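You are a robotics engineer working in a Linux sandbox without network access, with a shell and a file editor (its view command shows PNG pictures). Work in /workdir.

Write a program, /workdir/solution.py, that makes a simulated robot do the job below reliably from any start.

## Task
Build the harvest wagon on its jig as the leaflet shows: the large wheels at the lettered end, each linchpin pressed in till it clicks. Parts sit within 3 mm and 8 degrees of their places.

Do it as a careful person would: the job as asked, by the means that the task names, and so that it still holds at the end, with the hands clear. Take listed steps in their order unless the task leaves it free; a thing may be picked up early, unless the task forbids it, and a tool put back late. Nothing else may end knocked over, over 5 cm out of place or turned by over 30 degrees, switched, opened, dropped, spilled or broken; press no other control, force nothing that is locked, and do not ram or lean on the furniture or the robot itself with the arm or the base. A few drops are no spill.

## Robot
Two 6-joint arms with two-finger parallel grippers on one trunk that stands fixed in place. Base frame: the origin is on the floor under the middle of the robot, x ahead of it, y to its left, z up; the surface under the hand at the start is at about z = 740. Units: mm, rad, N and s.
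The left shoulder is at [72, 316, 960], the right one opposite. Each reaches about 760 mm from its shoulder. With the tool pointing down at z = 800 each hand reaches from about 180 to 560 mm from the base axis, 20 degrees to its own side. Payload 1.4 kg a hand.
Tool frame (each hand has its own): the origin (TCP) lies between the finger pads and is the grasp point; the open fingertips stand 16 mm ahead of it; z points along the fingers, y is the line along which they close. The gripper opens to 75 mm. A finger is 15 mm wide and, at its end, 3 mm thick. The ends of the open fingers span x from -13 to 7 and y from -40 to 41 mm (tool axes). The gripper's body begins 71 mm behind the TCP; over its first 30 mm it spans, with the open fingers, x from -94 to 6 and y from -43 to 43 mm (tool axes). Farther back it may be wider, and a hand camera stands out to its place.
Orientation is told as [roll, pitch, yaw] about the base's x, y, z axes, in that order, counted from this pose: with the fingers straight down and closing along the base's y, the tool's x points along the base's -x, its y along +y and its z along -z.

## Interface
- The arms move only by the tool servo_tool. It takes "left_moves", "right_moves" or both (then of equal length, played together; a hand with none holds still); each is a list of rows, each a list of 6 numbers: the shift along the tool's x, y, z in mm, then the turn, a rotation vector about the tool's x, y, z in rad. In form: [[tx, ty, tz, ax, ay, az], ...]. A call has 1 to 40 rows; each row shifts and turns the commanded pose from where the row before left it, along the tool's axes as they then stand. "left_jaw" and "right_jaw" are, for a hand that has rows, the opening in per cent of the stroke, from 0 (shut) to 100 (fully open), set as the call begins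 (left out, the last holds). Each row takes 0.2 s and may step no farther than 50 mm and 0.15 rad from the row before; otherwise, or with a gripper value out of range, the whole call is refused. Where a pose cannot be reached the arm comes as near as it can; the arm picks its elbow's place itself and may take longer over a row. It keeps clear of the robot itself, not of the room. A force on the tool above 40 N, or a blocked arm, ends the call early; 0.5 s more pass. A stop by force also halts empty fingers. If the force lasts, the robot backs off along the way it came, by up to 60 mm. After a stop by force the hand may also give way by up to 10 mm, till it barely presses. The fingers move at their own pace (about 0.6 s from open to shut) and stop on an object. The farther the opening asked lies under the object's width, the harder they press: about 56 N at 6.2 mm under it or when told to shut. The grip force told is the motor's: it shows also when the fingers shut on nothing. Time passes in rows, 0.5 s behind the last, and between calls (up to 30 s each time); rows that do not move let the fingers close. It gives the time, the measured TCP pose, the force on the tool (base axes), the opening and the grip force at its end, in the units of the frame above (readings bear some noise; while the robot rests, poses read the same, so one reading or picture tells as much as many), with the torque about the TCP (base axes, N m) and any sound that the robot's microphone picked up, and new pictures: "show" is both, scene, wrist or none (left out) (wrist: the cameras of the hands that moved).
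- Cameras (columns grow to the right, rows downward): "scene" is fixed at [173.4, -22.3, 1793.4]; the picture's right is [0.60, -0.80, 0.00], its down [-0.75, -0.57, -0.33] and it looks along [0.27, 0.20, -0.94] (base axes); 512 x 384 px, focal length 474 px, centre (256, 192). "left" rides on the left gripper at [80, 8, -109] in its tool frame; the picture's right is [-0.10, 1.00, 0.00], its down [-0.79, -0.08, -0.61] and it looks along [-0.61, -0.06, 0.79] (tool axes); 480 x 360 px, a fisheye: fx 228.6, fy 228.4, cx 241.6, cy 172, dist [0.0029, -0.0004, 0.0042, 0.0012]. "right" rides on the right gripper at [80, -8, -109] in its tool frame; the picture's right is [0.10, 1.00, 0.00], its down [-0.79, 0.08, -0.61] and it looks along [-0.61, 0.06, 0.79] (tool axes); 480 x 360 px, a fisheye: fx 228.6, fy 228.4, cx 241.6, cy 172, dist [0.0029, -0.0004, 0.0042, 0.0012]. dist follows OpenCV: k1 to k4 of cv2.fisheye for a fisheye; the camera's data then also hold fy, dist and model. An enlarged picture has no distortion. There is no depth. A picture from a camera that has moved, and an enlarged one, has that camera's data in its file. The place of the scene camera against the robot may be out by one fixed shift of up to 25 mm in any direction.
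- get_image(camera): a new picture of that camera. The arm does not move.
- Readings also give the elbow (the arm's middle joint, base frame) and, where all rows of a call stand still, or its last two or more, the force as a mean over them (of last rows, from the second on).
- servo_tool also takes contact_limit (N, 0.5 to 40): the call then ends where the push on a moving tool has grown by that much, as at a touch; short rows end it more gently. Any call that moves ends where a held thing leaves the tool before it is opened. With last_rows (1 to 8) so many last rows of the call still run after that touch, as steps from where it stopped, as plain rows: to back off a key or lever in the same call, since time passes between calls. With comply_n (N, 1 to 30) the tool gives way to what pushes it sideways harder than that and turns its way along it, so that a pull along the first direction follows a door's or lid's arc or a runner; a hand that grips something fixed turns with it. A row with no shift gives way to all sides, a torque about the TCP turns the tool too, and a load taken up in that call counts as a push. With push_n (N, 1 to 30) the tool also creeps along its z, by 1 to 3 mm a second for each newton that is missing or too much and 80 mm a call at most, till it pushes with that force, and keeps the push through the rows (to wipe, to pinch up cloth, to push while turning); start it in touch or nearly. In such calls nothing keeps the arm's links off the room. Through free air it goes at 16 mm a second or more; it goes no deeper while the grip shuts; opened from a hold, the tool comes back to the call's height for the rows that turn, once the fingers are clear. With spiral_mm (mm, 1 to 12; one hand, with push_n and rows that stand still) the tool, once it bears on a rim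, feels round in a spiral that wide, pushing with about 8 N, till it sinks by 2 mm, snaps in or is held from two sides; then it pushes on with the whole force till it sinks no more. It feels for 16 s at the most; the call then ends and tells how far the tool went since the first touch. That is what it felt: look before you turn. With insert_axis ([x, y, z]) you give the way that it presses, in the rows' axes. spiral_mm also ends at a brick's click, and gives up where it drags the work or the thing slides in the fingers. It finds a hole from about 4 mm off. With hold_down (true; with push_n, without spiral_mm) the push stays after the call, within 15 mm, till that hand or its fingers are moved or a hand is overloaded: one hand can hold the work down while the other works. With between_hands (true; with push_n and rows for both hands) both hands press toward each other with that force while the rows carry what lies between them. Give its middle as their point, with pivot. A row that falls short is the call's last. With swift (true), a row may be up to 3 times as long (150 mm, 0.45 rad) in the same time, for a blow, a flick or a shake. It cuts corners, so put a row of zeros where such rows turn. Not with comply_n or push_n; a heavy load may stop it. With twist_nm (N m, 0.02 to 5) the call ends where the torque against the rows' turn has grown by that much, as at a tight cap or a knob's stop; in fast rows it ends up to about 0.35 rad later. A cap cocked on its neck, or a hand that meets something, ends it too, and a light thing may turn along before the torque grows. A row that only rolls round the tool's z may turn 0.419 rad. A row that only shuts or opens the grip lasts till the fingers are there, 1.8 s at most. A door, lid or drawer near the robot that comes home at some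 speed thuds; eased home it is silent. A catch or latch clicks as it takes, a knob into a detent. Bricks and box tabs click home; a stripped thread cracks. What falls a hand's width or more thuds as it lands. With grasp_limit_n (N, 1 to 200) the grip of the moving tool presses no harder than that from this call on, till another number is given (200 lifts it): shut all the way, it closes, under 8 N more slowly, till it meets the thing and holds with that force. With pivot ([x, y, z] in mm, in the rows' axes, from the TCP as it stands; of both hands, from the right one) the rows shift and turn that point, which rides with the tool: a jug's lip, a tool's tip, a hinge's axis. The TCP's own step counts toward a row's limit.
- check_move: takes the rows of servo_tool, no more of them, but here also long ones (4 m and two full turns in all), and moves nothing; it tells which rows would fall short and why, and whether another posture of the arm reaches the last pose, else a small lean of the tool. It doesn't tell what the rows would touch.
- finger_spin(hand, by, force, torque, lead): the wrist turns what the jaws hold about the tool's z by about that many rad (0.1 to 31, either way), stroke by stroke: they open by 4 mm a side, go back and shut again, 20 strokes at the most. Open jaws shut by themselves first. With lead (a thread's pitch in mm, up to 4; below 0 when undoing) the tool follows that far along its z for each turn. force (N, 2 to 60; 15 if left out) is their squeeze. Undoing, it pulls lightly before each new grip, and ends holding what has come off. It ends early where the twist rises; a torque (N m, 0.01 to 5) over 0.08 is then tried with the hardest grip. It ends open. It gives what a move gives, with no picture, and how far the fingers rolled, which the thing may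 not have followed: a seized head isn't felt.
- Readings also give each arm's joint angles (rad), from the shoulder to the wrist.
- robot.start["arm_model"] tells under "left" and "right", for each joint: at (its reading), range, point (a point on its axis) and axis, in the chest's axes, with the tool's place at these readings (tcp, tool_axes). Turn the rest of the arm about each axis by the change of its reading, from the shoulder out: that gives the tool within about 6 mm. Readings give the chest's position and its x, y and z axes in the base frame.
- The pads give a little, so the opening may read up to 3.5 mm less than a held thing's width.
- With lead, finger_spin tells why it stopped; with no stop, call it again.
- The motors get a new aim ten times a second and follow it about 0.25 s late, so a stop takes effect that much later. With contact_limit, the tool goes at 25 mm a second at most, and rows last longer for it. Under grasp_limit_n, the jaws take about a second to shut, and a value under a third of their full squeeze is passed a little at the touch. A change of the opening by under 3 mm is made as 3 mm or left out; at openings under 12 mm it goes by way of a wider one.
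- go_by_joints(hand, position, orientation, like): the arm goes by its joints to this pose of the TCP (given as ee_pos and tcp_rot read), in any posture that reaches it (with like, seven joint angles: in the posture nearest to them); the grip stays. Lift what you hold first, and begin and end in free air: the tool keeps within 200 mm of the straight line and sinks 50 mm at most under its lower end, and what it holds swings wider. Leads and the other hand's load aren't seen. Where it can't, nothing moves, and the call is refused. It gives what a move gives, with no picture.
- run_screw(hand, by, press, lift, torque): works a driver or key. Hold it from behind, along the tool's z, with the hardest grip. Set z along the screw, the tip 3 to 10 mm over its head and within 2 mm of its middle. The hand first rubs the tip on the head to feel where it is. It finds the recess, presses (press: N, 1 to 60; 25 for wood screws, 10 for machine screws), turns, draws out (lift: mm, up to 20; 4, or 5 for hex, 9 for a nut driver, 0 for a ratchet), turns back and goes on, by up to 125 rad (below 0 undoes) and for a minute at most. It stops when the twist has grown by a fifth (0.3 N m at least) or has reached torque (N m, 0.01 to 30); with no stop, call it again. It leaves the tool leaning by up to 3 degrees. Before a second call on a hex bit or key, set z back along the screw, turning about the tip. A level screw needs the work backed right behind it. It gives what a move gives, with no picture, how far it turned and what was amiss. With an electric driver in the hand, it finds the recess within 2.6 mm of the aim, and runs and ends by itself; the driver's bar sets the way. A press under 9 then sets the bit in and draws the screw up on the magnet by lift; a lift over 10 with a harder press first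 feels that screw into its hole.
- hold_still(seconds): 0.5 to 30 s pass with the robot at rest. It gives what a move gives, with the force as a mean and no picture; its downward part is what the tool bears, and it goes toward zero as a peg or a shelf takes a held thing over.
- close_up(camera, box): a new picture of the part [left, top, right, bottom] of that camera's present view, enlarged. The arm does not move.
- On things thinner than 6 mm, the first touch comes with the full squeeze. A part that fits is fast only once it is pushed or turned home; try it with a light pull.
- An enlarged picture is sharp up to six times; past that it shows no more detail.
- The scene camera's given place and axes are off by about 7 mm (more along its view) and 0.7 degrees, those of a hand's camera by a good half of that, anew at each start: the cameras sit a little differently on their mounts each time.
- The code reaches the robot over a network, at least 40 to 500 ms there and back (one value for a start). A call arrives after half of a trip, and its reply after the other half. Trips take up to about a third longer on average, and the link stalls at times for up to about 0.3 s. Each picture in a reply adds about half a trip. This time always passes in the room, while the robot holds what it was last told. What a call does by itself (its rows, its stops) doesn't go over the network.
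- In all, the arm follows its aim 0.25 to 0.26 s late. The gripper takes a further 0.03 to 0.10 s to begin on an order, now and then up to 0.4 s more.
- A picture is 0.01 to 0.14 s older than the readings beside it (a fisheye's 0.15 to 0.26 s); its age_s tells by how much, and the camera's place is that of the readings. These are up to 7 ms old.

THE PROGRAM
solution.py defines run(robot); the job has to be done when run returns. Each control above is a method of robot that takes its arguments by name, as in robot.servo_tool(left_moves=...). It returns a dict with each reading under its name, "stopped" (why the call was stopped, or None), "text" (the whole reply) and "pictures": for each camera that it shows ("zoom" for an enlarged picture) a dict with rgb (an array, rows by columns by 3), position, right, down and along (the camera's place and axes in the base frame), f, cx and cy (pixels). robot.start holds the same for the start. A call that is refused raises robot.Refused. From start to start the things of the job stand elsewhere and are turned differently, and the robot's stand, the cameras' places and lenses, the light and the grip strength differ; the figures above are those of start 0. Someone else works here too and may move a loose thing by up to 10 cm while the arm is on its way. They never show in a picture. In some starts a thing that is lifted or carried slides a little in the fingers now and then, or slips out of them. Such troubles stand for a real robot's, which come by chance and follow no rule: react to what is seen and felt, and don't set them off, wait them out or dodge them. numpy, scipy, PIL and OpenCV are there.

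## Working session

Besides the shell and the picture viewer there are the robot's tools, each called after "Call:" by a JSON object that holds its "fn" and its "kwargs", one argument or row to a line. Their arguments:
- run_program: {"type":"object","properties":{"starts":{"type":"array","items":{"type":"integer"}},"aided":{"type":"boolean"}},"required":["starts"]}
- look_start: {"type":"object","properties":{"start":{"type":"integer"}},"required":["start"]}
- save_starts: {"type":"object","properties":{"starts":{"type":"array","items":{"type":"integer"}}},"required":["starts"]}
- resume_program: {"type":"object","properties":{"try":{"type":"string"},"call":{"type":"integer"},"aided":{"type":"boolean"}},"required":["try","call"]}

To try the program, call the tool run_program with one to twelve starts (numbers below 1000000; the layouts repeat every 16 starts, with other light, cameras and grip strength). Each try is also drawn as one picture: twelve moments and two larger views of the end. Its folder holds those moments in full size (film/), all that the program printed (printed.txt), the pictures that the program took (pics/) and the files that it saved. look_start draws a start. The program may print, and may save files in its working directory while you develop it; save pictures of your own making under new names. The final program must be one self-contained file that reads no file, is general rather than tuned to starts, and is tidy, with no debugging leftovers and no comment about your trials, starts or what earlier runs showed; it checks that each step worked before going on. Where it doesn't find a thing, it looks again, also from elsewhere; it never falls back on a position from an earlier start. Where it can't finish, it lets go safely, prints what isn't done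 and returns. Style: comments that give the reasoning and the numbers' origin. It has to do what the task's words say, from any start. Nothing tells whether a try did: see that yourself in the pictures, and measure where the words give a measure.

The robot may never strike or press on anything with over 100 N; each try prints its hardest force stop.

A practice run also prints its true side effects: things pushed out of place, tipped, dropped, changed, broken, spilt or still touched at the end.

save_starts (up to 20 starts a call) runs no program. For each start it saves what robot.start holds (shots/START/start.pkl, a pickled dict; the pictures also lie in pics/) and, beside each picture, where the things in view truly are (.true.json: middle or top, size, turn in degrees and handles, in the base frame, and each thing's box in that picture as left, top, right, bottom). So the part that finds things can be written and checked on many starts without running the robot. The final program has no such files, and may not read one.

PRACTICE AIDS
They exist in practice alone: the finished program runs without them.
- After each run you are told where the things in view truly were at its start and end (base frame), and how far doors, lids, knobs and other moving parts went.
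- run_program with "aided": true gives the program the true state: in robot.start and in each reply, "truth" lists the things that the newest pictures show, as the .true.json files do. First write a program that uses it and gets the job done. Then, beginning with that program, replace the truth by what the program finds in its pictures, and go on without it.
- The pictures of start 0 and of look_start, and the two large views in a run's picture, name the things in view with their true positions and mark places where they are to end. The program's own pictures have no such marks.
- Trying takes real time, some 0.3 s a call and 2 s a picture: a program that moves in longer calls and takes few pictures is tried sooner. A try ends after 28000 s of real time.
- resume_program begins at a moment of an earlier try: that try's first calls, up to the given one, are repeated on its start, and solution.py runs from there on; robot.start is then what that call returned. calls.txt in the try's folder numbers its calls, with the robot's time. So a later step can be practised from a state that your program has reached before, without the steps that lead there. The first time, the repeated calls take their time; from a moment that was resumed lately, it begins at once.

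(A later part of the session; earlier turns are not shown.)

```bash
cd /workdir; ls; wc -l src/*.py; diff -r src old/v8/src && echo same; cat build.py
```

```text
ba.py
build.py
cv.py
dev.py
dev.txt
devtail.py
e_blk.py
e_cab.py
e_cal.py
e_fr.py
e_jig.py
e_job.py
e_prep.py
e_scn.py
e_test.py
ed.py
exp_head.py
jl.py
lay.py
lg.sh
lm.py
mont.py
old
ov.py
p1.py
pics
pk.py
pk2.py
runs
scn.py
shots
solution.py
src
start0
t1.py
t10.py
t11.py
t12.py
t13.py
t14.py
t15.py
t16.py
t17.py
t18.py
t19.py
t2.py
t20.py
t21.py
t22.py
t23.py
t24.py
t25.py
t26.py
t27.py
t28.py
t29.py
t3.py
t3.sh
t30.py
t31.py
t32.py
t33.py
t34.py
t35.py
t36.py
t37.py
t38.py
t39.py
t4.py
t40.py
t41.py
t42.py
t43.py
t44.py
t45.py
t46.py
t47.py
t48.py
t49.py
t5.py
t50.py
t51.py
t52.py
t53.py
t54.py
t55.py
t56.py
t57.py
t58.py
t6.py
t7.py
t8.py
t9.py
truth.py
v
   317 src/cell.py
   267 src/hand.py
   659 src/job.py
   152 src/kin.py
   176 src/parts.py
   372 src/plan.py
   294 src/vis.py
  2237 total
same
import sys,os,re
src=''.join(open(f'/workdir/src/{f}.py').read() for f in 'kin vis parts hand cell plan job'.split())
if len(sys.argv)>1:
    src+=open('/workdir/devtail.py').read()+open(sys.argv[1]).read()
    for a in sys.argv[2:]: src+='\n'+a+'\n'
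else:
    src=''.join(l for l in src.splitlines(True) if not l.rstrip().endswith('#D'))
compile(src,'solution.py','exec')
open('/workdir/solution.py','w').write(src); print(src.count('\n'),'lines')
```

```bash
cd /workdir; python3 build.py; python3 -m pyflakes solution.py 2>&1 | head; awk '{ if (length($0)>120) print FILENAME": "FNR": "length($0) }' solution.py | head -20; cat src/kin.py src/vis.py
```

```text
2209 lines
python3.13: No module named pyflakes
solution.py: 565: 127
solution.py: 592: 128
solution.py: 615: 132
solution.py: 690: 123
solution.py: 864: 121
solution.py: 899: 135
solution.py: 960: 132
solution.py: 986: 126
solution.py: 1001: 121
solution.py: 1033: 132
solution.py: 1114: 125
solution.py: 1120: 131
solution.py: 1176: 126
solution.py: 1188: 135
solution.py: 1199: 123
solution.py: 1223: 125
solution.py: 1264: 125
solution.py: 1423: 122
solution.py: 1424: 126
solution.py: 1429: 121
"""Builds the harvest wagon on its jig, in the leaflet's order: large wheels, their linchpins, small wheels, their
linchpins, pumpkin, stake sides.

The wagon fixes the world frame. Every part is a small solid model whose edges are fitted to the pictures, and the
fits of the wagon calibrate both arms. Grasps and paths are planned against these models; the last millimetres are
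steered by the hand's camera, and each step is checked by eye, by touch or by ear. Units: mm, rad, N.
"""
import contextlib
import functools
import itertools

import cv2
import numpy as np
from scipy.sparse.csgraph import dijkstra
from scipy.spatial import ConvexHull
from scipy.spatial.distance import cdist
from scipy.spatial.transform import Rotation


# ---------------------------------------------------------------------------------------------------- geometry

X, Y, Z = np.eye(3)
QUARTER = np.pi / 2
TABLE = 740.0                       # the table's top; the calibration takes up any difference
DOWN = np.diag([-1.0, 1.0, -1.0])   # the tool's axes at roll = pitch = yaw = 0


class Trouble(Exception):
    """A step did not go as planned; the caller looks again and tries anew."""


def length(v):
    return float(np.sqrt(np.dot(v, v)))


def unit(v):
    return np.asarray(v, float) / length(v)


def rot(v):
    angle = length(v)
    K = np.array([[0, -v[2], v[1]], [v[2], 0, -v[0]], [-v[1], v[0], 0]])
    if angle < 1e-9:
        return np.eye(3) + K
    return np.eye(3) + np.sin(angle) / angle * K + (1 - np.cos(angle)) / angle ** 2 * K @ K


def rotvec(R):
    return Rotation.from_matrix(R).as_rotvec()


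def pose(R=np.eye(3), at=(0, 0, 0)):
    T = np.eye(4)
    T[:3, :3], T[:3, 3] = R, at
    return T


def shift(by):
    return pose(at=by)


def turn(axis, degrees):
    return pose(rot(axis * np.radians(degrees)))


def inv(T):
    return pose(T[:3, :3].T, -T[:3, :3].T @ T[:3, 3])


def apply(T, points):
    """Points by one pose, or one point by a stack of poses."""
    return np.asarray(points, float) @ np.swapaxes(T[..., :3, :3], -1, -2) + T[..., :3, 3]


def motion(twist, centre):
    """The rigid motion that shifts `centre` by twist[:3] and turns about it by twist[3:]."""
    R = rot(twist[3:])
    return pose(R, centre + twist[:3] - R @ centre)


def twist_of(M, centre):
    return np.r_[apply(M, centre) - centre, rotvec(M[:3, :3])]


def between(A, B, mm, rad):
    """Poses on the straight way from A (left out) to B, at most mm and rad apart."""
    twist = twist_of(B @ inv(A), A[:3, 3])
    n = int(np.ceil(max(length(twist[:3]) / mm, length(twist[3:]) / rad, 1e-6)))
    return [motion(twist * (i + 1) / n, A[:3, 3]) @ A for i in range(n)]


def swing(a, b):
    """The shortest rotation that takes direction a to direction b."""
    axis = np.cross(a, b)
    return rot(axis / (length(axis) + 1e-12) * np.arctan2(length(axis), np.dot(a, b)))


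# -------------------------------------------------------------------------------------------------- kinematics
# Link lengths and ranges are those of robot.start["arm_model"]. Its third joint is fixed and left out here.

SHOULDER = {'left': np.array([60.0, 300.0, 960.0]), 'right': np.array([60.0, -300.0, 960.0])}
SENSE = {'left': np.array([-1, 1, 1, 1, -1, -1.0]), 'right': np.ones(6)}
UPPER_ARM, FOREARM, WRIST_LINK = 264.0, np.array([245.0, 0, 60]), 74.0
WRIST = np.array([44.0, 0, 166.3])  # from the wrist's centre to the TCP, in the tool's axes
# The ranges stop short of a straight elbow and of the wrist's two singular ends.
LOWEST = np.array([-1.9, -1.45, 0.42, -1.536, 0.25, -2.059])
HIGHEST = np.array([1.9, 2.0, 3.0, 1.536, 2.89, 2.059])


def chain(side, q):
    """A point on each joint's axis, the axes, and the tool's pose."""
    s = SENSE[side]
    R = rot(Z * q[0] * s[0])
    points, axes = [SHOULDER[side]], [Z * s[0]]
    for link, angle in (((20, 0, 0), q[1]), (UPPER_ARM * Z, q[2] - QUARTER), (FOREARM, q[3] - QUARTER)):
        points.append(points[-1] + R @ link)
        axes.append(R[:, 1])
        R = R @ rot(Y * angle)
    points += 2 * [points[-1] - WRIST_LINK * R[:, 2]]
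    axes.append(-R[:, 0] * s[4])
    R = R @ rot(-X * s[4] * (q[4] - QUARTER))
    axes.append(-R[:, 2] * s[5])
    R = R @ rot(-Z * s[5] * q[5]) @ DOWN
    return np.array(points), np.array(axes), pose(R, points[-1] + R @ WRIST)


def forward(side, q):
    return chain(side, q)[2]


def backward(side, T):
    """Joint angles (elbow up) for one pose or a stack of them; out of reach, the elbow comes out straight."""
    s = SENSE[side]
    x, y, z = np.moveaxis(T[..., :3, 3] - T[..., :3, :3] @ WRIST - SHOULDER[side], -1, 0)
    heading = np.arctan2(y, x)
    N, cos, sin = T[..., :3, :3] @ DOWN, np.cos(heading)[..., None], np.sin(heading)[..., None]
    ahead, across = cos * N[..., 0, :] + sin * N[..., 1, :], cos * N[..., 1, :] - sin * N[..., 0, :]
    pitch = np.arctan2(ahead[..., 2], N[..., 2, 2])
    roll = -np.arcsin(np.clip(across[..., 2], -1, 1))
    spin = np.arctan2(across[..., 0], across[..., 1])
    r, h = np.hypot(x, y) - 20 + WRIST_LINK * np.sin(pitch), z + WRIST_LINK * np.cos(pitch)
    fore = length(FOREARM)
    bend = np.arccos(np.clip((r * r + h * h - UPPER_ARM ** 2 - fore ** 2) / (2 * UPPER_ARM * fore), -1, 1))
    lift = np.arctan2(r, h) - np.arctan2(fore * np.sin(bend), UPPER_ARM + fore * np.cos(bend))
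    elbow = bend + np.arctan2(FOREARM[2], FOREARM[0])
    flex = (pitch - lift - elbow + 2 * np.pi) % (2 * np.pi) - np.pi
    return np.stack([heading * s[0], lift, elbow, flex, QUARTER - roll * s[4], -spin * s[5]], -1)


def room(q):
    """How far the joints are from the nearest end of their ranges."""
    return np.minimum(q - LOWEST, HIGHEST - q).min(-1)


# ------------------------------------------------------------------------------------------------ solid models

# The materials' colours in white light, as the cameras show them. No edge is sought beside 'unknown'.
COLOURS = dict(table=(150, 170, 145), red=(195, 62, 58), wood=(232, 195, 142), black=(56, 54, 58),
               white=(232, 226, 210), steel=(185, 185, 182), orange=(235, 125, 30), stem=(70, 42, 30),
               socket=(60, 16, 15), bore=(85, 55, 28), unknown=(150, 170, 145))
MATERIAL = {name: i for i, name in enumerate(COLOURS)}
RGB = np.array(list(COLOURS.values()), np.float32)
FAR = 30.0  # gaps wider than this are all the same to the planner


class Solid:
    """A convex lump: its planes serve for hiding and for distances, its edges for matching."""

    def __init__(self, points, material='unknown', weight=1.0):
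        hull = ConvexHull(points)
        eq = hull.equations
        self.material, self.weight = MATERIAL[material], weight * (material != 'unknown')
        self.planes = eq[np.unique(np.round(eq, 4), axis=0, return_index=True)[1]]
        self.triangles, self.corners = hull.points[hull.simplices], hull.points[hull.vertices]
        self.centre = self.corners.mean(0)
        self.radius = np.linalg.norm(self.corners - self.centre, axis=1).max()
        face, k = np.nonzero(hull.neighbors > np.arange(len(eq))[:, None])
        n1, n2 = eq[face, :3], eq[hull.neighbors[face, k], :3]
        bend = (n1 * n2).sum(1)
        real = bend < 0.99999
        self.a, self.b = (hull.points[hull.simplices[face, (k + i) % 3]][real] for i in (1, 2))
        self.n1, self.n2, self.crease = n1[real], n2[real], bend[real] < 0.8

    def skin(self, spacing):
        """Points all over the surface, about `spacing` apart, the corners among them."""
        points = [self.corners]
        for a, b, c in self.triangles:
            n = int(max(length(b - a), length(c - a), length(c - b)) / spacing * 1.5) + 1
            i, j = np.triu_indices(n + 1)
            points.append(a + np.outer(i, b - a) / n + np.outer(n - j, c - a) / n)
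        points = np.vstack(points)
        return points[np.unique(np.round(points / spacing), axis=0, return_index=True)[1]]


class Shape(list):
    """Solids that move as one, with a ball round them all. A body is a (shape, pose) pair."""

    def __init__(self, solids):
        super().__init__(solids)
        corners = np.vstack([s.corners for s in solids])
        self.centre = (corners.min(0) + corners.max(0)) / 2
        self.radius = np.linalg.norm(corners - self.centre, axis=1).max()


def box(x, y, z, *look):
    return Solid(list(itertools.product(x, y, z)), *look)


def lathe(profile, *look, place=np.eye(4), sides=32):
    """A turned shape about z from (height, radius) pairs; the polygon straddles the circle."""
    t = (np.arange(sides) + 0.5) * 2 * np.pi / sides
    ring = np.c_[np.cos(t), np.sin(t), 0 * t] * 2 / (1 + np.cos(np.pi / sides))
    return Solid(apply(place, np.vstack([ring * r + Z * h for h, r in profile])), *look)


def gap(balls, bodies):
    """The least distance between balls (rows of x, y, z, radius) and bodies; below zero they overlap."""
    least = FAR
    for shape, T in bodies:
        offset = balls[:, :3] - apply(T, shape.centre)
        near = balls[np.einsum('ij,ij->i', offset, offset) < (shape.radius + max(least, 0) + balls[:, 3]) ** 2]
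        if not len(near):
            continue
        points = apply(inv(T), near[:, :3])
        for solid in shape:
            offset = points - solid.centre
            i = np.einsum('ij,ij->i', offset, offset) < (solid.radius + max(least, 0) + near[:, 3]) ** 2
            if i.any():
                outside = (points[i] @ solid.planes[:, :3].T + solid.planes[:, 3]).max(1)
                least = min(least, (outside - near[i, 3]).min())
    return least


def carried(T, balls):
    return np.c_[apply(T, balls[:, :3]), balls[:, 3]]


def cast(bodies, eye, rays, floor=TABLE):
    """Distance, material and upward share of the normal where each ray from `eye` first meets something."""
    depth = np.where(rays[:, 2] < -1e-3, (floor - eye[2]) / np.minimum(rays[:, 2], -1e-3), 1e5)
    material, up = np.zeros(len(rays), int), np.ones(len(rays))

    def grazing(ball, origin, directions):
        v = ball.centre - origin
        return np.nonzero(v @ v - np.maximum(directions @ v, 0) ** 2 < ball.radius ** 2)[0]

    for shape, T in bodies:
        origin, directions = apply(inv(T), eye), rays @ T[:3, :3]
        if not len(grazing(shape, origin, directions)):
            continue
        for s in shape:
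            near = grazing(s, origin, directions)
            if not len(near):
                continue
            slope = directions[near] @ s.planes[:, :3].T
            t = -(s.planes[:, :3] @ origin + s.planes[:, 3]) / np.where(np.abs(slope) < 1e-9, 1e-9, slope)
            entries = np.where(slope < 0, t, -1e9)
            face, entry = entries.argmax(1), entries.max(1)
            hit = (entry < np.where(slope < 0, 1e9, t).min(1)) & (entry > 0) & (entry < depth[near])
            i = near[hit]
            depth[i], material[i], up[i] = entry[hit], s.material, s.planes[face[hit], :3] @ T[2, :3]
    return depth, material, up


# ---------------------------------------------------------------------------------- fitting models to pictures

def features(rgb):
    """Log brightness and two log colour ratios: exposure and colour cast only shift them."""
    r, g, b = np.moveaxis(np.log(rgb.astype(np.float32) + 14), -1, 0)
    return np.stack([0.17 * (r + g + b), 1.8 * (r - g), 0.9 * (g - b)], -1)


class Picture:
    """One picture with its lens. `told` is the camera's pose as given, `camera` the one believed."""

    def __init__(self, data, camera=None):
        self.colour = np.ascontiguousarray(data['rgb'], np.float32)
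        self.size = np.array(self.colour.shape[1::-1])
        self.f = np.array([data['f'], data.get('fy', data['f'])])
        self.c = np.array([data['cx'], data['cy']]) - 0.5   # array indices count from the first pixel's middle
        self.fisheye = data.get('model') == 'fisheye'
        if self.fisheye:
            self.angle = np.linspace(0, 2.0, 400)
            self.bent = self.angle * np.polyval(np.r_[data['dist'][::-1], 1], self.angle ** 2)
        axes = Rotation.from_matrix(np.array([data['right'], data['down'], data['along']]).T).as_matrix()
        self.told = pose(axes, data['position'])
        self.camera = self.told if camera is None else camera

    def project(self, points):
        p = (np.atleast_2d(points) - self.camera[:3, 3]) @ self.camera[:3, :3]
        if self.fisheye:
            r = np.hypot(p[:, 0], p[:, 1]) + 1e-9
            scale = np.interp(np.arctan2(r, p[:, 2]), self.angle, self.bent) / r
        else:
            scale = 1 / np.maximum(p[:, 2], 1.0)
        return self.c + self.f * p[:, :2] * scale[:, None]

    def rays(self, pixels):
        m = (np.atleast_2d(pixels) - self.c) / self.f
        r = np.hypot(m[:, 0], m[:, 1]) + 1e-9
        t = np.interp(r, self.bent, self.angle) if self.fisheye else np.arctan(r)
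        return np.c_[m * (np.sin(t) / r)[:, None], np.cos(t)] @ self.camera[:3, :3].T

    def scale(self, point):
        """Pixels for a millimetre at that point."""
        return self.f[0] / length(point - self.camera[:3, 3])

    def inside(self, pixels, margin=3):
        ok = ((pixels >= margin) & (pixels < self.size - margin)).all(-1)
        if self.fisheye:  # the lens's circle of light fades out at about one focal length from the middle
            ok &= np.linalg.norm(pixels - self.c, axis=-1) < self.f[0]
        return ok

    def sample(self, pixels, image=None):
        pixels = np.asarray(pixels, np.float32)
        return cv2.remap(self.colour if image is None else image, pixels[..., 0], pixels[..., 1], cv2.INTER_LINEAR,
                         borderMode=cv2.BORDER_REPLICATE)


def likeness(found, expected):
    """0 to 1: how well a colour step in a picture agrees with the expected one, in kind and in size."""
    dot = np.maximum((found * expected).sum(-1), 0)
    size = (expected ** 2).sum(-1)
    return np.tanh(2.2 * dot / size) * dot ** 2 / (size * (found ** 2).sum(-1) + 1e-6)


class Outline:
    """Points on the visible edges of a body, each with the colour step to expect there."""

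    def __init__(self, picture, body, others, spacing):
        self.picture = picture
        eye, (shape, T) = picture.camera[:3, 3], body
        origin = apply(inv(T), eye)
        A, B, weight = [], [], []
        for s in shape:
            if s.weight:
                front1, front2 = (((origin - s.a) * n).sum(1) > 0 for n in (s.n1, s.n2))
                use = (front1 != front2) | (front1 & s.crease)
                A.append(apply(T, s.a[use]))
                B.append(apply(T, s.b[use]))
                weight.append(np.full(use.sum(), s.weight))
        A, B, weight = np.vstack(A), np.vstack(B), np.concatenate(weight)
        spans = np.minimum(np.linalg.norm(picture.project(A) - picture.project(B), axis=1), 2000)
        ends = np.cumsum(spans)
        at = np.arange(spacing / 2, spans.sum() - 1e-6, spacing)
        edge = np.searchsorted(ends, at)
        P = B[edge] + (A - B)[edge] * ((ends[edge] - at) / spans[edge])[:, None]
        uv = picture.project(P)
        ok = picture.inside(uv) & ((P - eye) @ picture.camera[:3, 2] > 10)
        edge, P, uv = edge[ok], P[ok], uv[ok]
        tangent = picture.project(P + 1e-3 * (B - A)[edge]) - uv
        normal = tangent[:, ::-1] * (1, -1) / (np.linalg.norm(tangent, axis=1)[:, None] + 1e-12)
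        probes = picture.rays(np.vstack([uv + k * normal for k in (0, -1.2, 1.2, -2.5, 2.5)]))
        depth, material, up = (v.reshape(5, -1) for v in cast([body] + others, eye, probes))
        # The light comes from above, so upright faces are the darker ones.
        shaded = RGB[material[1:3]] * (0.7 + 0.3 * np.maximum(up[1:3], -0.3))[..., None]
        step = np.diff(features(shaded), axis=0)[0]
        size, distance = np.linalg.norm(step, axis=1), np.linalg.norm(P - eye, axis=1)
        ok = (depth[0] > distance - 0.4) & (size > 0.12) & (material != MATERIAL['unknown']).all(0)
        # An edge right beside another one can't be told from it.
        ok &= (depth[1:].min(0) > distance - 25) & (material[1] == material[3]) & (material[2] == material[4])
        self.points, self.pixels, self.normal, self.step = P[ok], uv[ok], normal[ok], step[ok]
        self.weight = (weight[edge] * np.where(material[1] == material[2], 0.3, 1) * np.minimum(size / 0.4, 1))[ok]

    def best_shift(self, reach):
        """The shift of the whole outline, within `reach` pixels, that agrees best; and how well it does."""
        grain = max(1.0, reach / 12)
        image = self.picture.colour if grain < 1.5 else cv2.GaussianBlur(self.picture.colour, (0, 0), 0.6 * grain)
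        k = np.arange(-int(reach / grain), int(reach / grain) + 1) * grain
        shifts = np.stack(np.meshgrid(k, k), -1).reshape(-1, 2)
        i = np.arange(0, len(self.pixels), len(self.pixels) // 150 + 1)
        at, across = self.pixels[i, None] + shifts, self.normal[i, None] * (0.8 + 0.7 * grain)
        found = features(self.picture.sample(at + across, image)) - features(self.picture.sample(at - across, image))
        score = self.weight[i] @ (likeness(found, self.step[i, None]) * self.picture.inside(at))
        best = np.argmax(score * (1 - 0.1 * (shifts ** 2).sum(1) / reach ** 2))
        return shifts[best], score[best] / self.weight[i].sum()

    def match(self, pixels, reach):
        """Seeks each point's edge along its normal: where it lies (`found`) and how `sure` that is."""
        s = np.arange(-reach - 3, reach + 3.1, 0.5)
        line = pixels[:, None] + s[:, None] * self.normal[:, None]
        along = self.normal[:, None, ::-1] * (1, -1)
        rgb = sum(self.picture.sample(line + k * along) for k in (-1.2, 0, 1.2)) / 3
        F = features(rgb)
        mid = np.arange(6, len(s) - 6)
        like = likeness(F[:, mid + 3] - F[:, mid - 3], self.step[:, None])
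        sharp = np.maximum(((F[:, mid + 1] - F[:, mid - 1]) * self.step[:, None]).sum(-1), 0)
        sharp /= sharp.max(1, initial=1e-6)[:, None]
        best = np.argmax(like * (0.6 + 0.4 * sharp) * (1 - 0.35 * (s[mid] / (reach + 0.5)) ** 2), 1)
        rows = np.arange(len(pixels))
        # Ratios lean toward the darker side, so the edge itself is placed by the plain colours.
        window = rgb[rows[:, None], mid[best][:, None] + np.arange(-6, 7)]
        slope = ((window[:, 2:] - window[:, :-2]) * (window[:, 10] - window[:, 2])[:, None]).sum(-1)
        slope = np.maximum(slope[:, 1:-1] - 0.4 * np.maximum(slope[:, 2:9].max(1), 0)[:, None], 0) + 1e-9
        place = s[mid[best]] + 0.5 * (slope @ np.arange(-4, 5)) / slope.sum(1)
        self.found = pixels + place[:, None] * self.normal
        self.sure = like[rows, best] * self.picture.inside(pixels)


class Fit:
    """Shifts and turns bodies as one, about `centre`, till their edges lie on those in the pictures.

    spread: how far off they may be, three shifts and three turns along `axes`, or an earlier fit's covariance.
    search: how far to look for them (mm).
    Gives `motion` and its `covariance`; of the `expected` outline points, the `count` and the share (`agreement`)
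    that were found; and a `score`, which is that share weighted by how well the colours match.
    """

    def __init__(self, pictures, bodies, others, centre, spread, axes=np.eye(3), search=0.0, rounds=(5, 3, 1.5)):
        self.motion, self.agreement, self.score, self.count, self.expected = np.eye(4), 0.0, 0.0, 0, 0
        basis = np.linalg.cholesky(spread) if np.ndim(spread) == 2 else np.kron(np.eye(2), axes) * spread
        self.covariance = basis @ basis.T
        radius = max(shape.radius for shape, _ in bodies)
        x = np.zeros(6)
        for n, reach in enumerate(rounds):
            now = [(shape, self.motion @ T) for shape, T in bodies]
            lines = [Outline(p, body, now[:i] + now[i + 1:] + others, np.clip(radius * p.scale(centre) / 12, 1.5, 4))
                     for p in pictures for i, body in enumerate(now)]
            self.lines = lines = [line for line in lines if len(line.points) >= 5]
            if not lines:
                return
            for line in lines:
                far = search * line.picture.scale(centre) if n == 0 else 0
                line.match(line.pixels + (line.best_shift(far)[0] if far > 2 else 0), reach)
                line.home = apply(inv(self.motion), line.points)
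                line.unit = max(1.0, 0.28 * line.picture.scale(centre))   # the models are good to about 0.3 mm

            def misses(x):
                M = motion(basis @ x, centre)
                return np.concatenate([((line.picture.project(apply(M, line.home)) - line.found) * line.normal).sum(1)
                                       / line.unit for line in lines])

            weight, sure = (np.concatenate([getattr(line, k) for line in lines]) for k in ('weight', 'sure'))
            r = misses(x)
            for soft in (max(4 * reach, np.abs(r).mean() * 2), reach, 0.5 * reach, max(0.25 * reach, 0.5)):
                J = np.array([misses(x + d) - r for d in 1e-3 * np.eye(6)]).T * 1e3
                # Neighbouring points err alike, so each counts as if it were good to 1.5 px only.
                w = weight * sure * (sure > 0.15) / (1 + (r / soft) ** 2) ** 2 / 1.5 ** 2
                normal = J.T @ (J * w[:, None]) + np.eye(6)
                x -= np.linalg.solve(normal, J.T @ (w * r) + x)
                r = misses(x)
            self.motion = motion(basis @ x, centre)
        good = (np.abs(r) < 1.2) & (sure > 0.25)
        self.agreement, self.count, self.expected = weight @ good / weight.sum(), int(good.sum()), len(good)
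        self.score = weight @ (good * sure) / weight.sum()
        self.covariance = basis @ np.linalg.inv(normal) @ basis.T
```

```bash
cd /workdir; cat src/parts.py src/hand.py
```

```text
# --------------------------------------------------------------------------------------------------- the parts
# All sizes were measured in enlarged pictures of the kit and of the gripper.

BED_TOP, AXLE_RADIUS, AXLE_END, PIN_HOLE = 68.0, 4.5, 85.7, 76.5
AXLES = {'large wheel': (-62.0, 36.0), 'small wheel': (62.0, 30.0)}  # x and z; the lettered end is at -x
BOLSTER, HUB = 44.8, 12.0                                            # half their lengths along the axle
WHEEL_HOME = 57.5                                                    # the middle of the hub's play on the axle
SOCKETS = (30.0, 37.0)
KEEL = 27.0                                                          # half the width on which it rests, loose
ON_AXLE = turn(X, -90)                                               # lays z along the wagon's y


def wagon_shape():
    """The origin is on the table under the peg; x points to the headboard."""
    solids = [box((-95, 95), (-45, 45), (54, BED_TOP), 'red'), box((87, 95), (-45, 45), (67, 108), 'red'),
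              lathe([(67, 4), (81.3, 4), (82.5, 2.8)], 'wood', sides=16),
              box((-52, 52), (-35.5, 35.5), (0, 42), 'wood', 0), box((-12, 12), (-52, 52), (0, 4)),     # jig
              box((-53, 53), (-KEEL, KEEL), (40, 54), 'wood', 0),
              box((90, 149), (-5, 5), (36, 44)), box((141, 149), (-20, 20), (36, 44)),                  # tongue
              box((-95.1, -94), (-38, 38), (55.5, 66.5))]                                               # letters
    t = np.linspace(0, 2 * np.pi, 16, endpoint=False)
    for (x, z), s in itertools.product(AXLES.values(), (1, -1)):
        solids.append(lathe([(s * 40, AXLE_RADIUS), (s * (AXLE_END - 1), AXLE_RADIUS), (s * AXLE_END, 3.5)], 'wood',
                            place=shift((x, 0, z)) @ ON_AXLE, sides=24))
        rim = np.c_[1.8 * np.cos(t), s * PIN_HOLE + 1.8 * np.sin(t), np.sqrt(4.56 ** 2 - (1.8 * np.cos(t)) ** 2)]
        solids.append(Solid(np.vstack([rim, rim * (1, 1, 0)]) + (x, 0, z), 'bore', 3))
    solids += [box((x - 7, x + 7), (-BOLSTER, BOLSTER), (z - 8, 63), 'wood', 0.5) for x, z in AXLES.values()]
    solids += [box((x - 4.3, x + 4.3), (y - 4.3, y + 4.3), (67, BED_TOP + 0.02), 'socket')
               for x, y in itertools.product(*((-v, v) for v in SOCKETS))]
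    return Shape(solids)


WAGON = wagon_shape()

# The gripper, a little larger than life. A finger is a wedge, given by sections: z, x from, x to, thickness.
WEDGE = [(16, -3.8, 7, 2.3), (4, -14, 7.3, 4.4), (-22, -37, 7.5, 11.5), (-66, -76, 8, 28)]
FINGERS = {s: Shape([Solid([(x, s * y, z) for z, x0, x1, thick in pair for x in (x0, x1) for y in (0, thick)])
                     for pair in zip(WEDGE, WEDGE[1:])]) for s in (1, -1)}
PALM = Shape([box((-94, 7), (-44, 44), (-101, -68)),
              lathe([(-175, 33), (-100, 33)], place=shift(-44 * X), sides=10),                  # motor
              box((-20, 80), (-13, 13), (-130, -114)),                                          # camera's stalk
              Solid(apply(pose(rot(-0.66 * Y), (80, 0, -109)), box((-12, 12), (-20, 20), (-26, 0)).corners))])
PALM_CORNERS = np.vstack([PALM[0].corners, PALM[3].corners])
# The last 12 mm of each finger as its own camera sees them; they tell where that camera sits.
TIPS = {s: Shape([Solid([(x, s * y, z) for x, z, thick in ((5.5, 16, 1.7), (-3.6, 16, 2), (6.5, 15, 2), (7, 3, 4.6),
                                                          (-14.8, 3, 4.2)) for y in (0, thick)], 'black'),
                  box((-16, 8), (-s, 6 * s), (-20, 3.5))] + FINGERS[s][1:]) for s in (1, -1)}
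TIP = np.array([1.5, 0, 16])   # the middle of the shut fingers' ends
PINCH = 10.0  # things are held this far ahead of the TCP, where the pads reach 6 mm beyond them on all sides


def as_balls(shape, spacings, radii):
    return np.vstack([np.insert(solid.skin(spacing), 3, radius, 1)
                      for solid, spacing, radius in zip(shape, spacings, radii)])


# Only the fingertips are steered by eye, so the parts farther back get a wider berth.
FINGER_BALLS = {s: as_balls(FINGERS[s], (3, 5, 9), (0, 0.7, 2)) for s in (1, -1)}
PALM_BALLS = as_balls(PALM, (13, 25, 15, 10), (3, 6, 3, 2))


def gripper(T, opening, fingers=FINGERS):
    return [(fingers[s], T @ shift(s * opening / 2 * Y)) for s in (1, -1)] + [(PALM, T)]


def gripper_balls(opening):
    return np.vstack([FINGER_BALLS[s] + (0, s * opening / 2, 0, 0) for s in (1, -1)] + [PALM_BALLS])


class Grasp:
    """A tool pose in a part's frame: the spot `pad` (x, z) of the pads closes on `point`, where it is `width` wide."""

    def __init__(self, point, attitude, width, cost, pad=(0, PINCH)):
        self.point, self.width, self.cost = np.array(point, float), width, cost
        self.tool = shift(point) @ attitude @ shift((-pad[0], 0, -pad[1]))
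        # The openings for coming in and for letting go; below 12 mm the fingers would first swing wider.
        self.opening, self.release = max(width + 7, 12.5), max(width + 4, 12.5)


class Kind:
    """A sort of thing: its shape, the turns that leave it alike, the ways to hold it and the ways it can rest."""

    def __init__(self, name, solids, grasps=(), spins=1, flip=None, tilts=(0,)):
        self.name, self.shape, self.round = name, Shape(solids), spins > 2
        self.balls = as_balls(solids, [max(3, self.shape.radius / 8)] * len(solids), [0] * len(solids))
        alike = [turn(Z, 360 * i / spins) for i in range(spins)]
        self.alike = np.array(alike + ([T @ flip for T in alike] if flip is not None else []))
        itself = [(self.shape, np.eye(4))]
        self.grasps = [g for g in grasps if gap(carried(g.tool, gripper_balls(g.opening)), itself) > 1.5]
        rests = [turn(X, tilt) @ shift(-self.shape.centre) for tilt in tilts]
        self.rests = [shift(-apply(T, self.balls[:, :3])[:, 2].min() * Z) @ T for T in rests]

    def resting_on(self, point, ray):
        """All the poses in which it would rest at the height of `point`, with its middle on the ray through it."""
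        return [shift(point + (ray / ray[2] - Z) * apply(T, self.shape.centre)[2]) @ turn(Z, yaw) @ T
                for T in self.rests for yaw in np.arange(0, 360, 350 / self.shape.radius)]

    def nose(self, T, way):
        """The point of its axis that leads when the thing goes that way from this pose."""
        ahead = np.sign(way @ T[:3, 2])
        return Z * ahead * (self.balls[:, 2] * ahead).max()


def from_above(lean, roll=0):
    """The tool's attitude when it closes along y and comes down z, leaning about y and rolled about x (degrees)."""
    return turn(X, roll) @ turn(Y, lean) @ pose(DOWN)


def wheel_kind(name, R):
    """The axis is z. Held across its tread it can go all the way home; by its faces it can be reached from afar."""
    solids = [lathe([(-4.4, R - 0.6), (-3.8, R), (3.8, R), (4.4, R - 0.6)], 'black', sides=40),
              lathe([(-4.43, R - 1.85), (4.43, R - 1.85)], 'white', sides=40),
              lathe([(-4.46, R - 6), (4.46, R - 6)], sides=20),                                 # web and spokes
              lathe([(-HUB, 9), (HUB, 9)], 'white', sides=24)]
    grasps = [Grasp(0 * X, from_above(90 + a), 2 * R, abs(a) / 60 + (z - 10) / 10, (0, z))
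              for a in range(-90, 91, 15) for z in (10, 12.5)]
    grasps += [Grasp((R - 5) * X, turn(X, 90) @ from_above(90 + a), 8.8, 1 + abs(a) / 60, (0, 11)) for a in range(-60, 61, 15)]
    # It rests on its tread, on its hub's end, or propped on both.
    return Kind(name, solids, grasps, 48, turn(X, 180), (90, 0, np.degrees(np.arctan2(HUB - 4.4, R - 9.6))))


def pin_kind():
    """The origin is under the head. The shaft serves to lend it to the other hand."""
    solids = [lathe([(0, 3.7), (1.8, 5.5), (12, 5.5), (15, 3.5)], 'black', sides=24),
              lathe([(-13, 0.6), (-11, 1.6), (0.5, 1.6)], 'steel', sides=12)]
    # Far off, the hand has to lie flat and yet keep its camera up, so the leans are finer there.
    leans = [*range(-135, 136, 15)]
    grasps = [Grasp(z * Z, from_above(a), width, cost + min(abs(a), 360 - a) / 150, (1.5, 13))
              for z, width, cost, angles in ((7.5, 11, 0, leans), (11, 11, 0.2, leans + [-64, -56, -52, -48]),
                                             (-9, 3.2, 0, range(75, 241, 15))) for a in angles]
    # End to end it can be taken from right beside something, but only to be laid down elsewhere.
    grasps += [Grasp(1 * Z, turn(X, s * 90) @ from_above(90), 28, 2, (3, 13)) for s in (1, -1)]
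    return Kind('linchpin', solids, grasps, 48, tilts=(90,))


def pumpkin_kind():
    """Eight lobes, whose grooves are 8 per cent deep, and a stem."""
    profile = [(0, 15.7), (5.3, 23), (15, 26.1), (25, 26.1), (34.7, 23), (40, 15.7)]
    t = np.radians(np.linspace(-22.5, 22.5, 7))
    arc = np.c_[np.cos(t), np.sin(t), 0 * t] * (0.92 + 0.08 * np.cos(4 * t))[:, None]
    lobe = np.vstack([np.vstack([r * arc, 0 * Z]) + z * Z for z, r in profile])
    solids = [Solid(apply(turn(Z, a), lobe), 'orange') for a in range(0, 360, 45)]
    solids.append(lathe([(39.8, 4), (52, 2.8)], 'stem', sides=12))
    grasps = [Grasp((20 + abs(roll) / 10) * Z, from_above(a, roll), 52.5, abs(a) / 90 + abs(roll) / 20, (0, 8 + abs(roll) / 10))
              for a in range(-120, 121, 12) for roll in (0, -15, 15, -30, 30)]
    # Farthest off, only the stem can be reached: the hand has to lie so flat that its camera needs the stem's height.
    grasps += [Grasp(48 * Z, from_above(a), 6.5, 2, (2, 13)) for a in range(-68, -47, 2)]
    return Kind('pumpkin', solids, grasps, 48, tilts=(0, 72))


def side_kind():
    """The origin is midway between the stakes' feet; x runs along the rails."""
    solids = [box((-77.8, 77.8), (-4.35, 4.35), z, 'white') for z in ((13.4, 25.4), (37.7, 50))]
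    solids += [box((x - 4, x + 4), (-3.9, 3.9), (0, 53), 'wood') for x in (-SOCKETS[0], SOCKETS[0])]
    grasps = [Grasp((x, 0, 43.5), from_above(a), 8.7, abs(a) / 90 + abs(x) / 25)
              for x in (0, -15, 15, -45, 45) for a in range(-60, 61, 10)]
    # Lying flat, it is taken across both rails.
    grasps += [Grasp((x, 0, 31.7), turn(X, s * 90) @ from_above(a), 36.6, 1 + abs(a) / 90, (0, 13))
               for x in (0, -55, 55) for s in (1, -1) for a in (0, -30, 30)]
    return Kind('stake side', solids, grasps, 2, tilts=(0, 90))


LARGE, SMALL = wheel_kind('large wheel', 27.9), wheel_kind('small wheel', 21.9)
PIN, PUMPKIN, SIDE = pin_kind(), pumpkin_kind(), side_kind()
RACK = Kind('rack', [box((-100, 100), (-50, 50), (0, 16), 'wood')])
BLOCK = Kind('pin block', [box((-85, 85), (-20, 20), (0, 16), 'wood')],
             [Grasp((x, 0, 10), from_above(a), 40, abs(a) / 90 + abs(x) / 50) for x in range(-60, 61, 20) for a in (-30, 0, 30)], 2)
BLOCK_HOLES = [shift((x, 0, 16)) for x in (-63, -21, 21, 63)]


def rack_places(mirror):
    """Where a rack holds its parts. The two racks are mirror images."""
    return {LARGE: shift((-58, -30 * mirror, 34.5)) @ ON_AXLE, SMALL: shift((52, -30 * mirror, 28.5)) @ ON_AXLE,
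            SIDE: shift((0, 30 * mirror, 3))}


# ---------------------------------------------------------------------------------------------------- the arms

STIFFNESS = np.array([80, 80, 80, 10, 10, 10.0])      # N m/rad, from the joints' lag when pressing on the table
DITHER = np.array([10, 15, 17, 15, 13, 10]) / 1000    # rad; about twice the lag that friction leaves
SIGNS = np.array(list(itertools.product((1,), *5 * [(1, -1)])))
HAND_MASS_CENTRE = np.array([-44.0, 0, -90])
# An arm's errors in rad: six joint offsets, six sags for a metre of the hand's lever, three tilts of the camera.
# The sags are those of this kind of arm, measured by its camera; the calibration refines all fifteen.
USUAL_ERRORS = np.r_[np.zeros(6), 0, 0.026, 0.005, 0.058, 0.058, 0, np.zeros(3)]
ERROR_SPREAD = np.r_[np.full(6, 0.04), 1e-4, 0.012, 0.012, 0.03, 0.03, 1e-4, np.full(3, 0.008)]
LINK_RADIUS = 42.0
KNOB = np.array([1.15 * unit(v) for v in itertools.product((-1, 0, 1), repeat=3) if any(v)])   # holds a unit ball


class Eye:
    """A camera where it stands now. Its pictures hold for as long as nothing moves."""

    def __init__(self, robot, name, camera):
        self.robot, self.name = robot, name
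        self.lens = Picture(robot.start['pictures'][name], camera)

    def sees(self, point):
        return self.lens.inside(self.lens.project(point), 10)[0]

    def wide(self):
        return Picture(self.robot.get_image(camera=self.name)['pictures'][self.name], self.lens.camera)

    def zoom(self, point, size):
        """An enlarged picture, `size` mm across at that point; beyond six times or 5 px/mm it would tell no more."""
        lens = self.lens
        width = np.clip(max(size, 96) * lens.scale(point), lens.size[0] / 6, 240)
        half = np.array([width, width if lens.fisheye else 0.75 * width]) / 2
        middle = np.clip(lens.project(point)[0], half, lens.size - half)
        reply = self.robot.close_up(camera=self.name, box=[int(v) for v in np.r_[middle - half, middle + half]])
        return Picture(reply['pictures']['zoom'], lens.camera)


class Hand:
    """One arm with its gripper and camera. `q` are the joints as read, `tool` is where the TCP truly is."""

    def __init__(self, cell, side):
        self.cell, self.robot, self.side = cell, cell.robot, side
        self.errors = USUAL_ERRORS
        self.trim = np.eye(4)            # what the last look added to that; it holds near where it was taken
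        self.held = self.grip = None     # the thing in the fingers and its pose in the tool's frame
        self.grasp = None
        self.haven = None                # a free pose to which it can go straight back from where it works
        self.bearing = None              # while it holds the wagon down: its readings for no force
        self.watching = False            # whether its camera looks on at the other hand's work
        self.failed = []                 # the havens from which a step went wrong
        self.lead = np.zeros(6)          # by how much the joints' aims have to lead the readings that are wanted
        self.read(self.robot.start)
        self.rest()
        self.adrift = False
        self.seat = inv(forward(side, self.q)) @ Picture(self.robot.start['pictures'][side]).told

    def read(self, reply):
        def value(name):
            return reply[f'{self.side}_{name}']

        R = Rotation.from_euler('xyz', value('tcp_rot')).as_matrix() @ DOWN
        self.q = backward(self.side, pose(R, value('ee_pos')))
        self.opening, self.force = value('opening'), np.array(value('ft_force'))

    def rest(self):
        """At the start and after a stop the robot commands the pose that it measured then, which is known roughly only."""
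        self.aim, self.adrift = self.q + self.lead, True
        self.command = forward(self.side, self.aim)

    def renew_command(self):
        """Gives the present aim as an absolute pose, so that the commanded one is known exactly again."""
        T = forward(self.side, self.aim)
        at, angles = T[:3, 3].round(1), Rotation.from_matrix(T[:3, :3] @ DOWN).as_euler('xyz').round(3)
        with contextlib.suppress(self.robot.Refused):
            self.cell.read(self.robot.go_by_joints(hand=self.side, position=at.tolist(), orientation=angles.tolist(),
                                                   like=np.insert(self.aim, 2, 0).tolist()))
            self.command, self.adrift = pose(Rotation.from_euler('xyz', angles).as_matrix() @ DOWN, at), False

    # ---- where it is

    def levers(self, q):
        points, axes, T = chain(self.side, q)
        return (np.cross(apply(T, HAND_MASS_CENTRE) - points, -Z) * axes).sum(1) / 1000

    def bend(self, q):
        """By how much the true joint angles differ from the readings q."""
        return self.errors[:6] + self.errors[6:12] * self.levers(q)

    def tool_at(self, q):
        return self.trim @ self.cell.base @ forward(self.side, q + self.bend(q))

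    @property
    def tool(self):
        return self.tool_at(self.q)

    @property
    def mount(self):
        """The camera's pose on the tool. It is tilted about the fingertips, which so keep their place in its view."""
        return motion(np.r_[0, 0, 0, self.errors[12:]], PINCH * Z) @ self.seat

    def joints_for(self, T):
        """The readings at which the tool truly has this pose. For a stack of poses the sag is taken as it is now."""
        q = backward(self.side, inv(self.trim @ self.cell.base) @ T)
        return q - self.bend(q - self.errors[:6] if q.ndim == 1 else self.q)

    def jacobian(self, q, centre):
        """The twist about `centre` for a radian of each joint."""
        points, axes, _ = chain(self.side, q)
        return np.c_[np.cross(axes, centre - points), axes].T

    def links(self, q):
        """The ends of the upper arm, of the forearm and of the roll motor, which sticks out ahead of the wrist."""
        points, axes, _ = chain(self.side, q + self.bend(self.q))
        motor = points[4] - 70 * axes[4] * SENSE[self.side][4]
        return apply(self.cell.base, [points[1:3], points[2:4], [points[4], motor]])

    def balls(self, q, opening):
        """The gripper and the links beyond the elbow, as the planner tests them against the room."""
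        centres = np.vstack([np.linspace(*ends, n) for ends, n in zip(self.links(q)[1:], (8, 3))])
        return np.vstack([carried(self.tool_at(q), gripper_balls(opening)), np.insert(centres, 3, LINK_RADIUS, 1)])

    def bodies(self, q=None, fingers=FINGERS):
        q = self.q if q is None else q
        links = Shape([Solid((ends[:, None] + LINK_RADIUS * KNOB).reshape(-1, 3)) for ends in self.links(q)])
        return gripper(self.tool_at(q), self.opening, fingers) + [(links, np.eye(4))]

    def eye(self):
        return Eye(self.robot, self.side, self.tool @ self.mount)

    def view_fingertips(self):
        return Eye(self.robot, self.side, self.seat).zoom(PINCH * Z, 110)

    def place_camera(self, pictures):
        """Corrects the camera's place on the hand by pictures of the open fingertips. Tells whether they were seen."""
        fit = Fit(pictures, gripper(np.eye(4), self.opening, TIPS)[:2], [], PINCH * Z, (6, 6, 6, 0.003, 0.003, 0.003),
                  search=8, rounds=(8, 5, 3, 2))
        if fit.agreement > 0.6:
            self.seat = inv(fit.motion) @ self.seat
        return fit.agreement > 0.6

    def correct(self, by):
        """Takes in that the hand truly lies this motion away from where it was believed to be."""
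        self.trim = by @ self.trim
        self.carry()

    def untrim(self):
        self.trim = np.eye(4)
        self.carry()

    def carry(self):
        if self.held:
            self.held.pose = self.tool @ self.grip

    def feels(self, grasp):
        """Whether the opening is that of this grasp. The pads give by up to 3.5 mm, and grooves take up to a tenth."""
        return max(0.9 * grasp.width - 3.5, 0.5) < self.opening < grasp.width + 2

    def hold(self, thing, grasp, tool):
        """Closing centres the thing and squares it to the pads, so it lies much as planned."""
        self.held, self.grasp, self.grip = thing, grasp, inv(tool)
        self.point = apply(tool @ inv(grasp.tool), grasp.point)
        self.nominal = tool  #D
        self.carry()

    # ---- how it moves

    def rows(self, aims):
        """The joints' aims as rows of servo_tool, whose limits are 50 mm and 0.15 rad a row."""
        rows = []
        for q in np.clip(aims, LOWEST + 0.01, HIGHEST - 0.01):
            for T in between(self.command, forward(self.side, q), 49, 0.149):
                # The robot takes rows to 0.1 mm; rounding them here keeps count of its commanded pose.
                step = inv(self.command) @ T
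                by, about = step[:3, 3].round(1), rotvec(step[:3, :3]).round(4)
                rows.append([*by.tolist(), *about.tolist()])
                self.command = self.command @ pose(rot(about), by)
        self.aim = aims[-1]
        return rows

    def play(self, aims, opening=None):
        jaw = {} if opening is None else {f'{self.side}_jaw': float(np.clip(opening / 0.75, 0, 100))}
        self.cell.play({self: aims}, **jaw)

    def jaws(self, opening):
        """Three still rows give the fingers their 0.6 s."""
        self.play([self.aim] * 3, opening)

    def follow(self, joints, opening=None):
        """Goes through these readings in turn, at about 200 mm/s."""
        aims = [self.aim]
        for q in joints:
            start, goal = aims[-1], q + self.lead
            way = length(forward(self.side, goal)[:3, 3] - forward(self.side, start)[:3, 3])
            aims += list(np.linspace(start, goal, int(max(way / 35, np.abs(goal - start).max() / 0.11)) + 2)[1:])
            aims.append(goal)   # a still row, so that the corner isn't cut
        self.play(aims[1:], opening)

    def within_reach(self, T):
        """The readings for this pose. Near full stretch, where millimetres swing the elbow, it may fall 8 mm short."""
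        inward = unit((SHOULDER[self.side] - T[:3, 3]) * (1, 1, 0))
        for mm in np.arange(0, 8.1, 0.5):
            q = self.joints_for(shift(mm * inward) @ T)
            if q[2] + self.lead[2] > LOWEST[2] + 0.01:
                break
        return q

    def line(self, poses, step):
        """The aims for straight ways through these poses, `step` mm a row."""
        way = [self.tool]
        for T in poses:
            way += between(way[-1], T, step, step / 100)
        joints = [self.within_reach(T) for T in way[1:]]
        if room(np.array(joints)).min() < -0.05:
            raise Trouble(f'the {self.side} arm cannot reach that far')
        return [q + self.lead for q in joints]

    def glide(self, *poses, step=10, opening=None):
        self.play(self.line(poses, step), opening)

    def dither(self):
        """A swing of every joint, with the signs that move the fingertips least."""
        J = self.jacobian(self.q, apply(forward(self.side, self.q), PINCH * Z))[:3]
        return min(DITHER * SIGNS, key=lambda swing_: length(J @ swing_))

    def shake(self, before=(), size=1.0):
        """Friction lets the joints stick up to 10 mrad short; a fading shake leaves each in the middle of that band."""
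        aim, dither, n = before[-1] if len(before) else self.aim, size * self.dither(), 2 * int(8 * size)
        self.play(list(before) + [aim + dither * (1 - i / n) * (-1) ** i for i in range(n + 1)])

    def settle(self, T, within=1.3, size=1.0):
        """Goes there as exactly as the readings allow; a third of what is still missing is added to the aim's lead."""
        aims, goal = self.line([T], 10), self.within_reach(T)
        for _ in range(2):
            self.shake(aims, size)
            self.lead = np.clip(self.lead + 0.35 * (goal - self.q), -0.04, 0.04)
            say('      settle', apply(self.tool, PINCH * Z) - apply(T, PINCH * Z), 'lead', (self.lead * 1e3).round(1))  #D
            if length(apply(self.tool, PINCH * Z) - apply(T, PINCH * Z)) < within:
                break
            aims = [goal + self.lead]

    def creep(self, poses, step):
        """Goes through these poses, `step` mm a row, shaking lightly all the way so that chamfers can guide the part."""
        aims, dither = self.line(poses, step), 0.5 * self.dither()
        self.shake([q + dither * (-1) ** i for i, q in enumerate(aims[:-1])] + aims[-1:], 0.5)

    def relax(self):
        """Takes all push off: the aim returns to where the joints are."""
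        self.bearing = None
        self.shake(list(np.linspace(self.aim, self.q + self.lead, 4)[1:]), 0.4)

    def push(self, q, force):
        """By how much each joint's aim has to lead for the fingertips to exert this force vector.

        Shifting the aim straight along the force instead would twist the soft wrist and push sideways as well.
        """
        return force @ self.jacobian(q, apply(forward(self.side, q), TIP))[:3] / 1000 / STIFFNESS

    def stroke(self, end, force, keep=0 * Z):
        """Aims that lead on to the readings `end`, rise to this force beyond them and ease off to the force `keep`.

        They never stand still on the way, since the robot takes an arm that rests far from its aim to be blocked.
        """
        peak, after = (end + self.lead + self.push(end, f) for f in (force, keep))
        rise = [*np.linspace(self.aim, peak, 13)[1:], peak]
        return [q + 0.5 * self.dither() * (-1) ** i for i, q in enumerate(rise)] + list(np.linspace(peak, after, 9)[1:])
```

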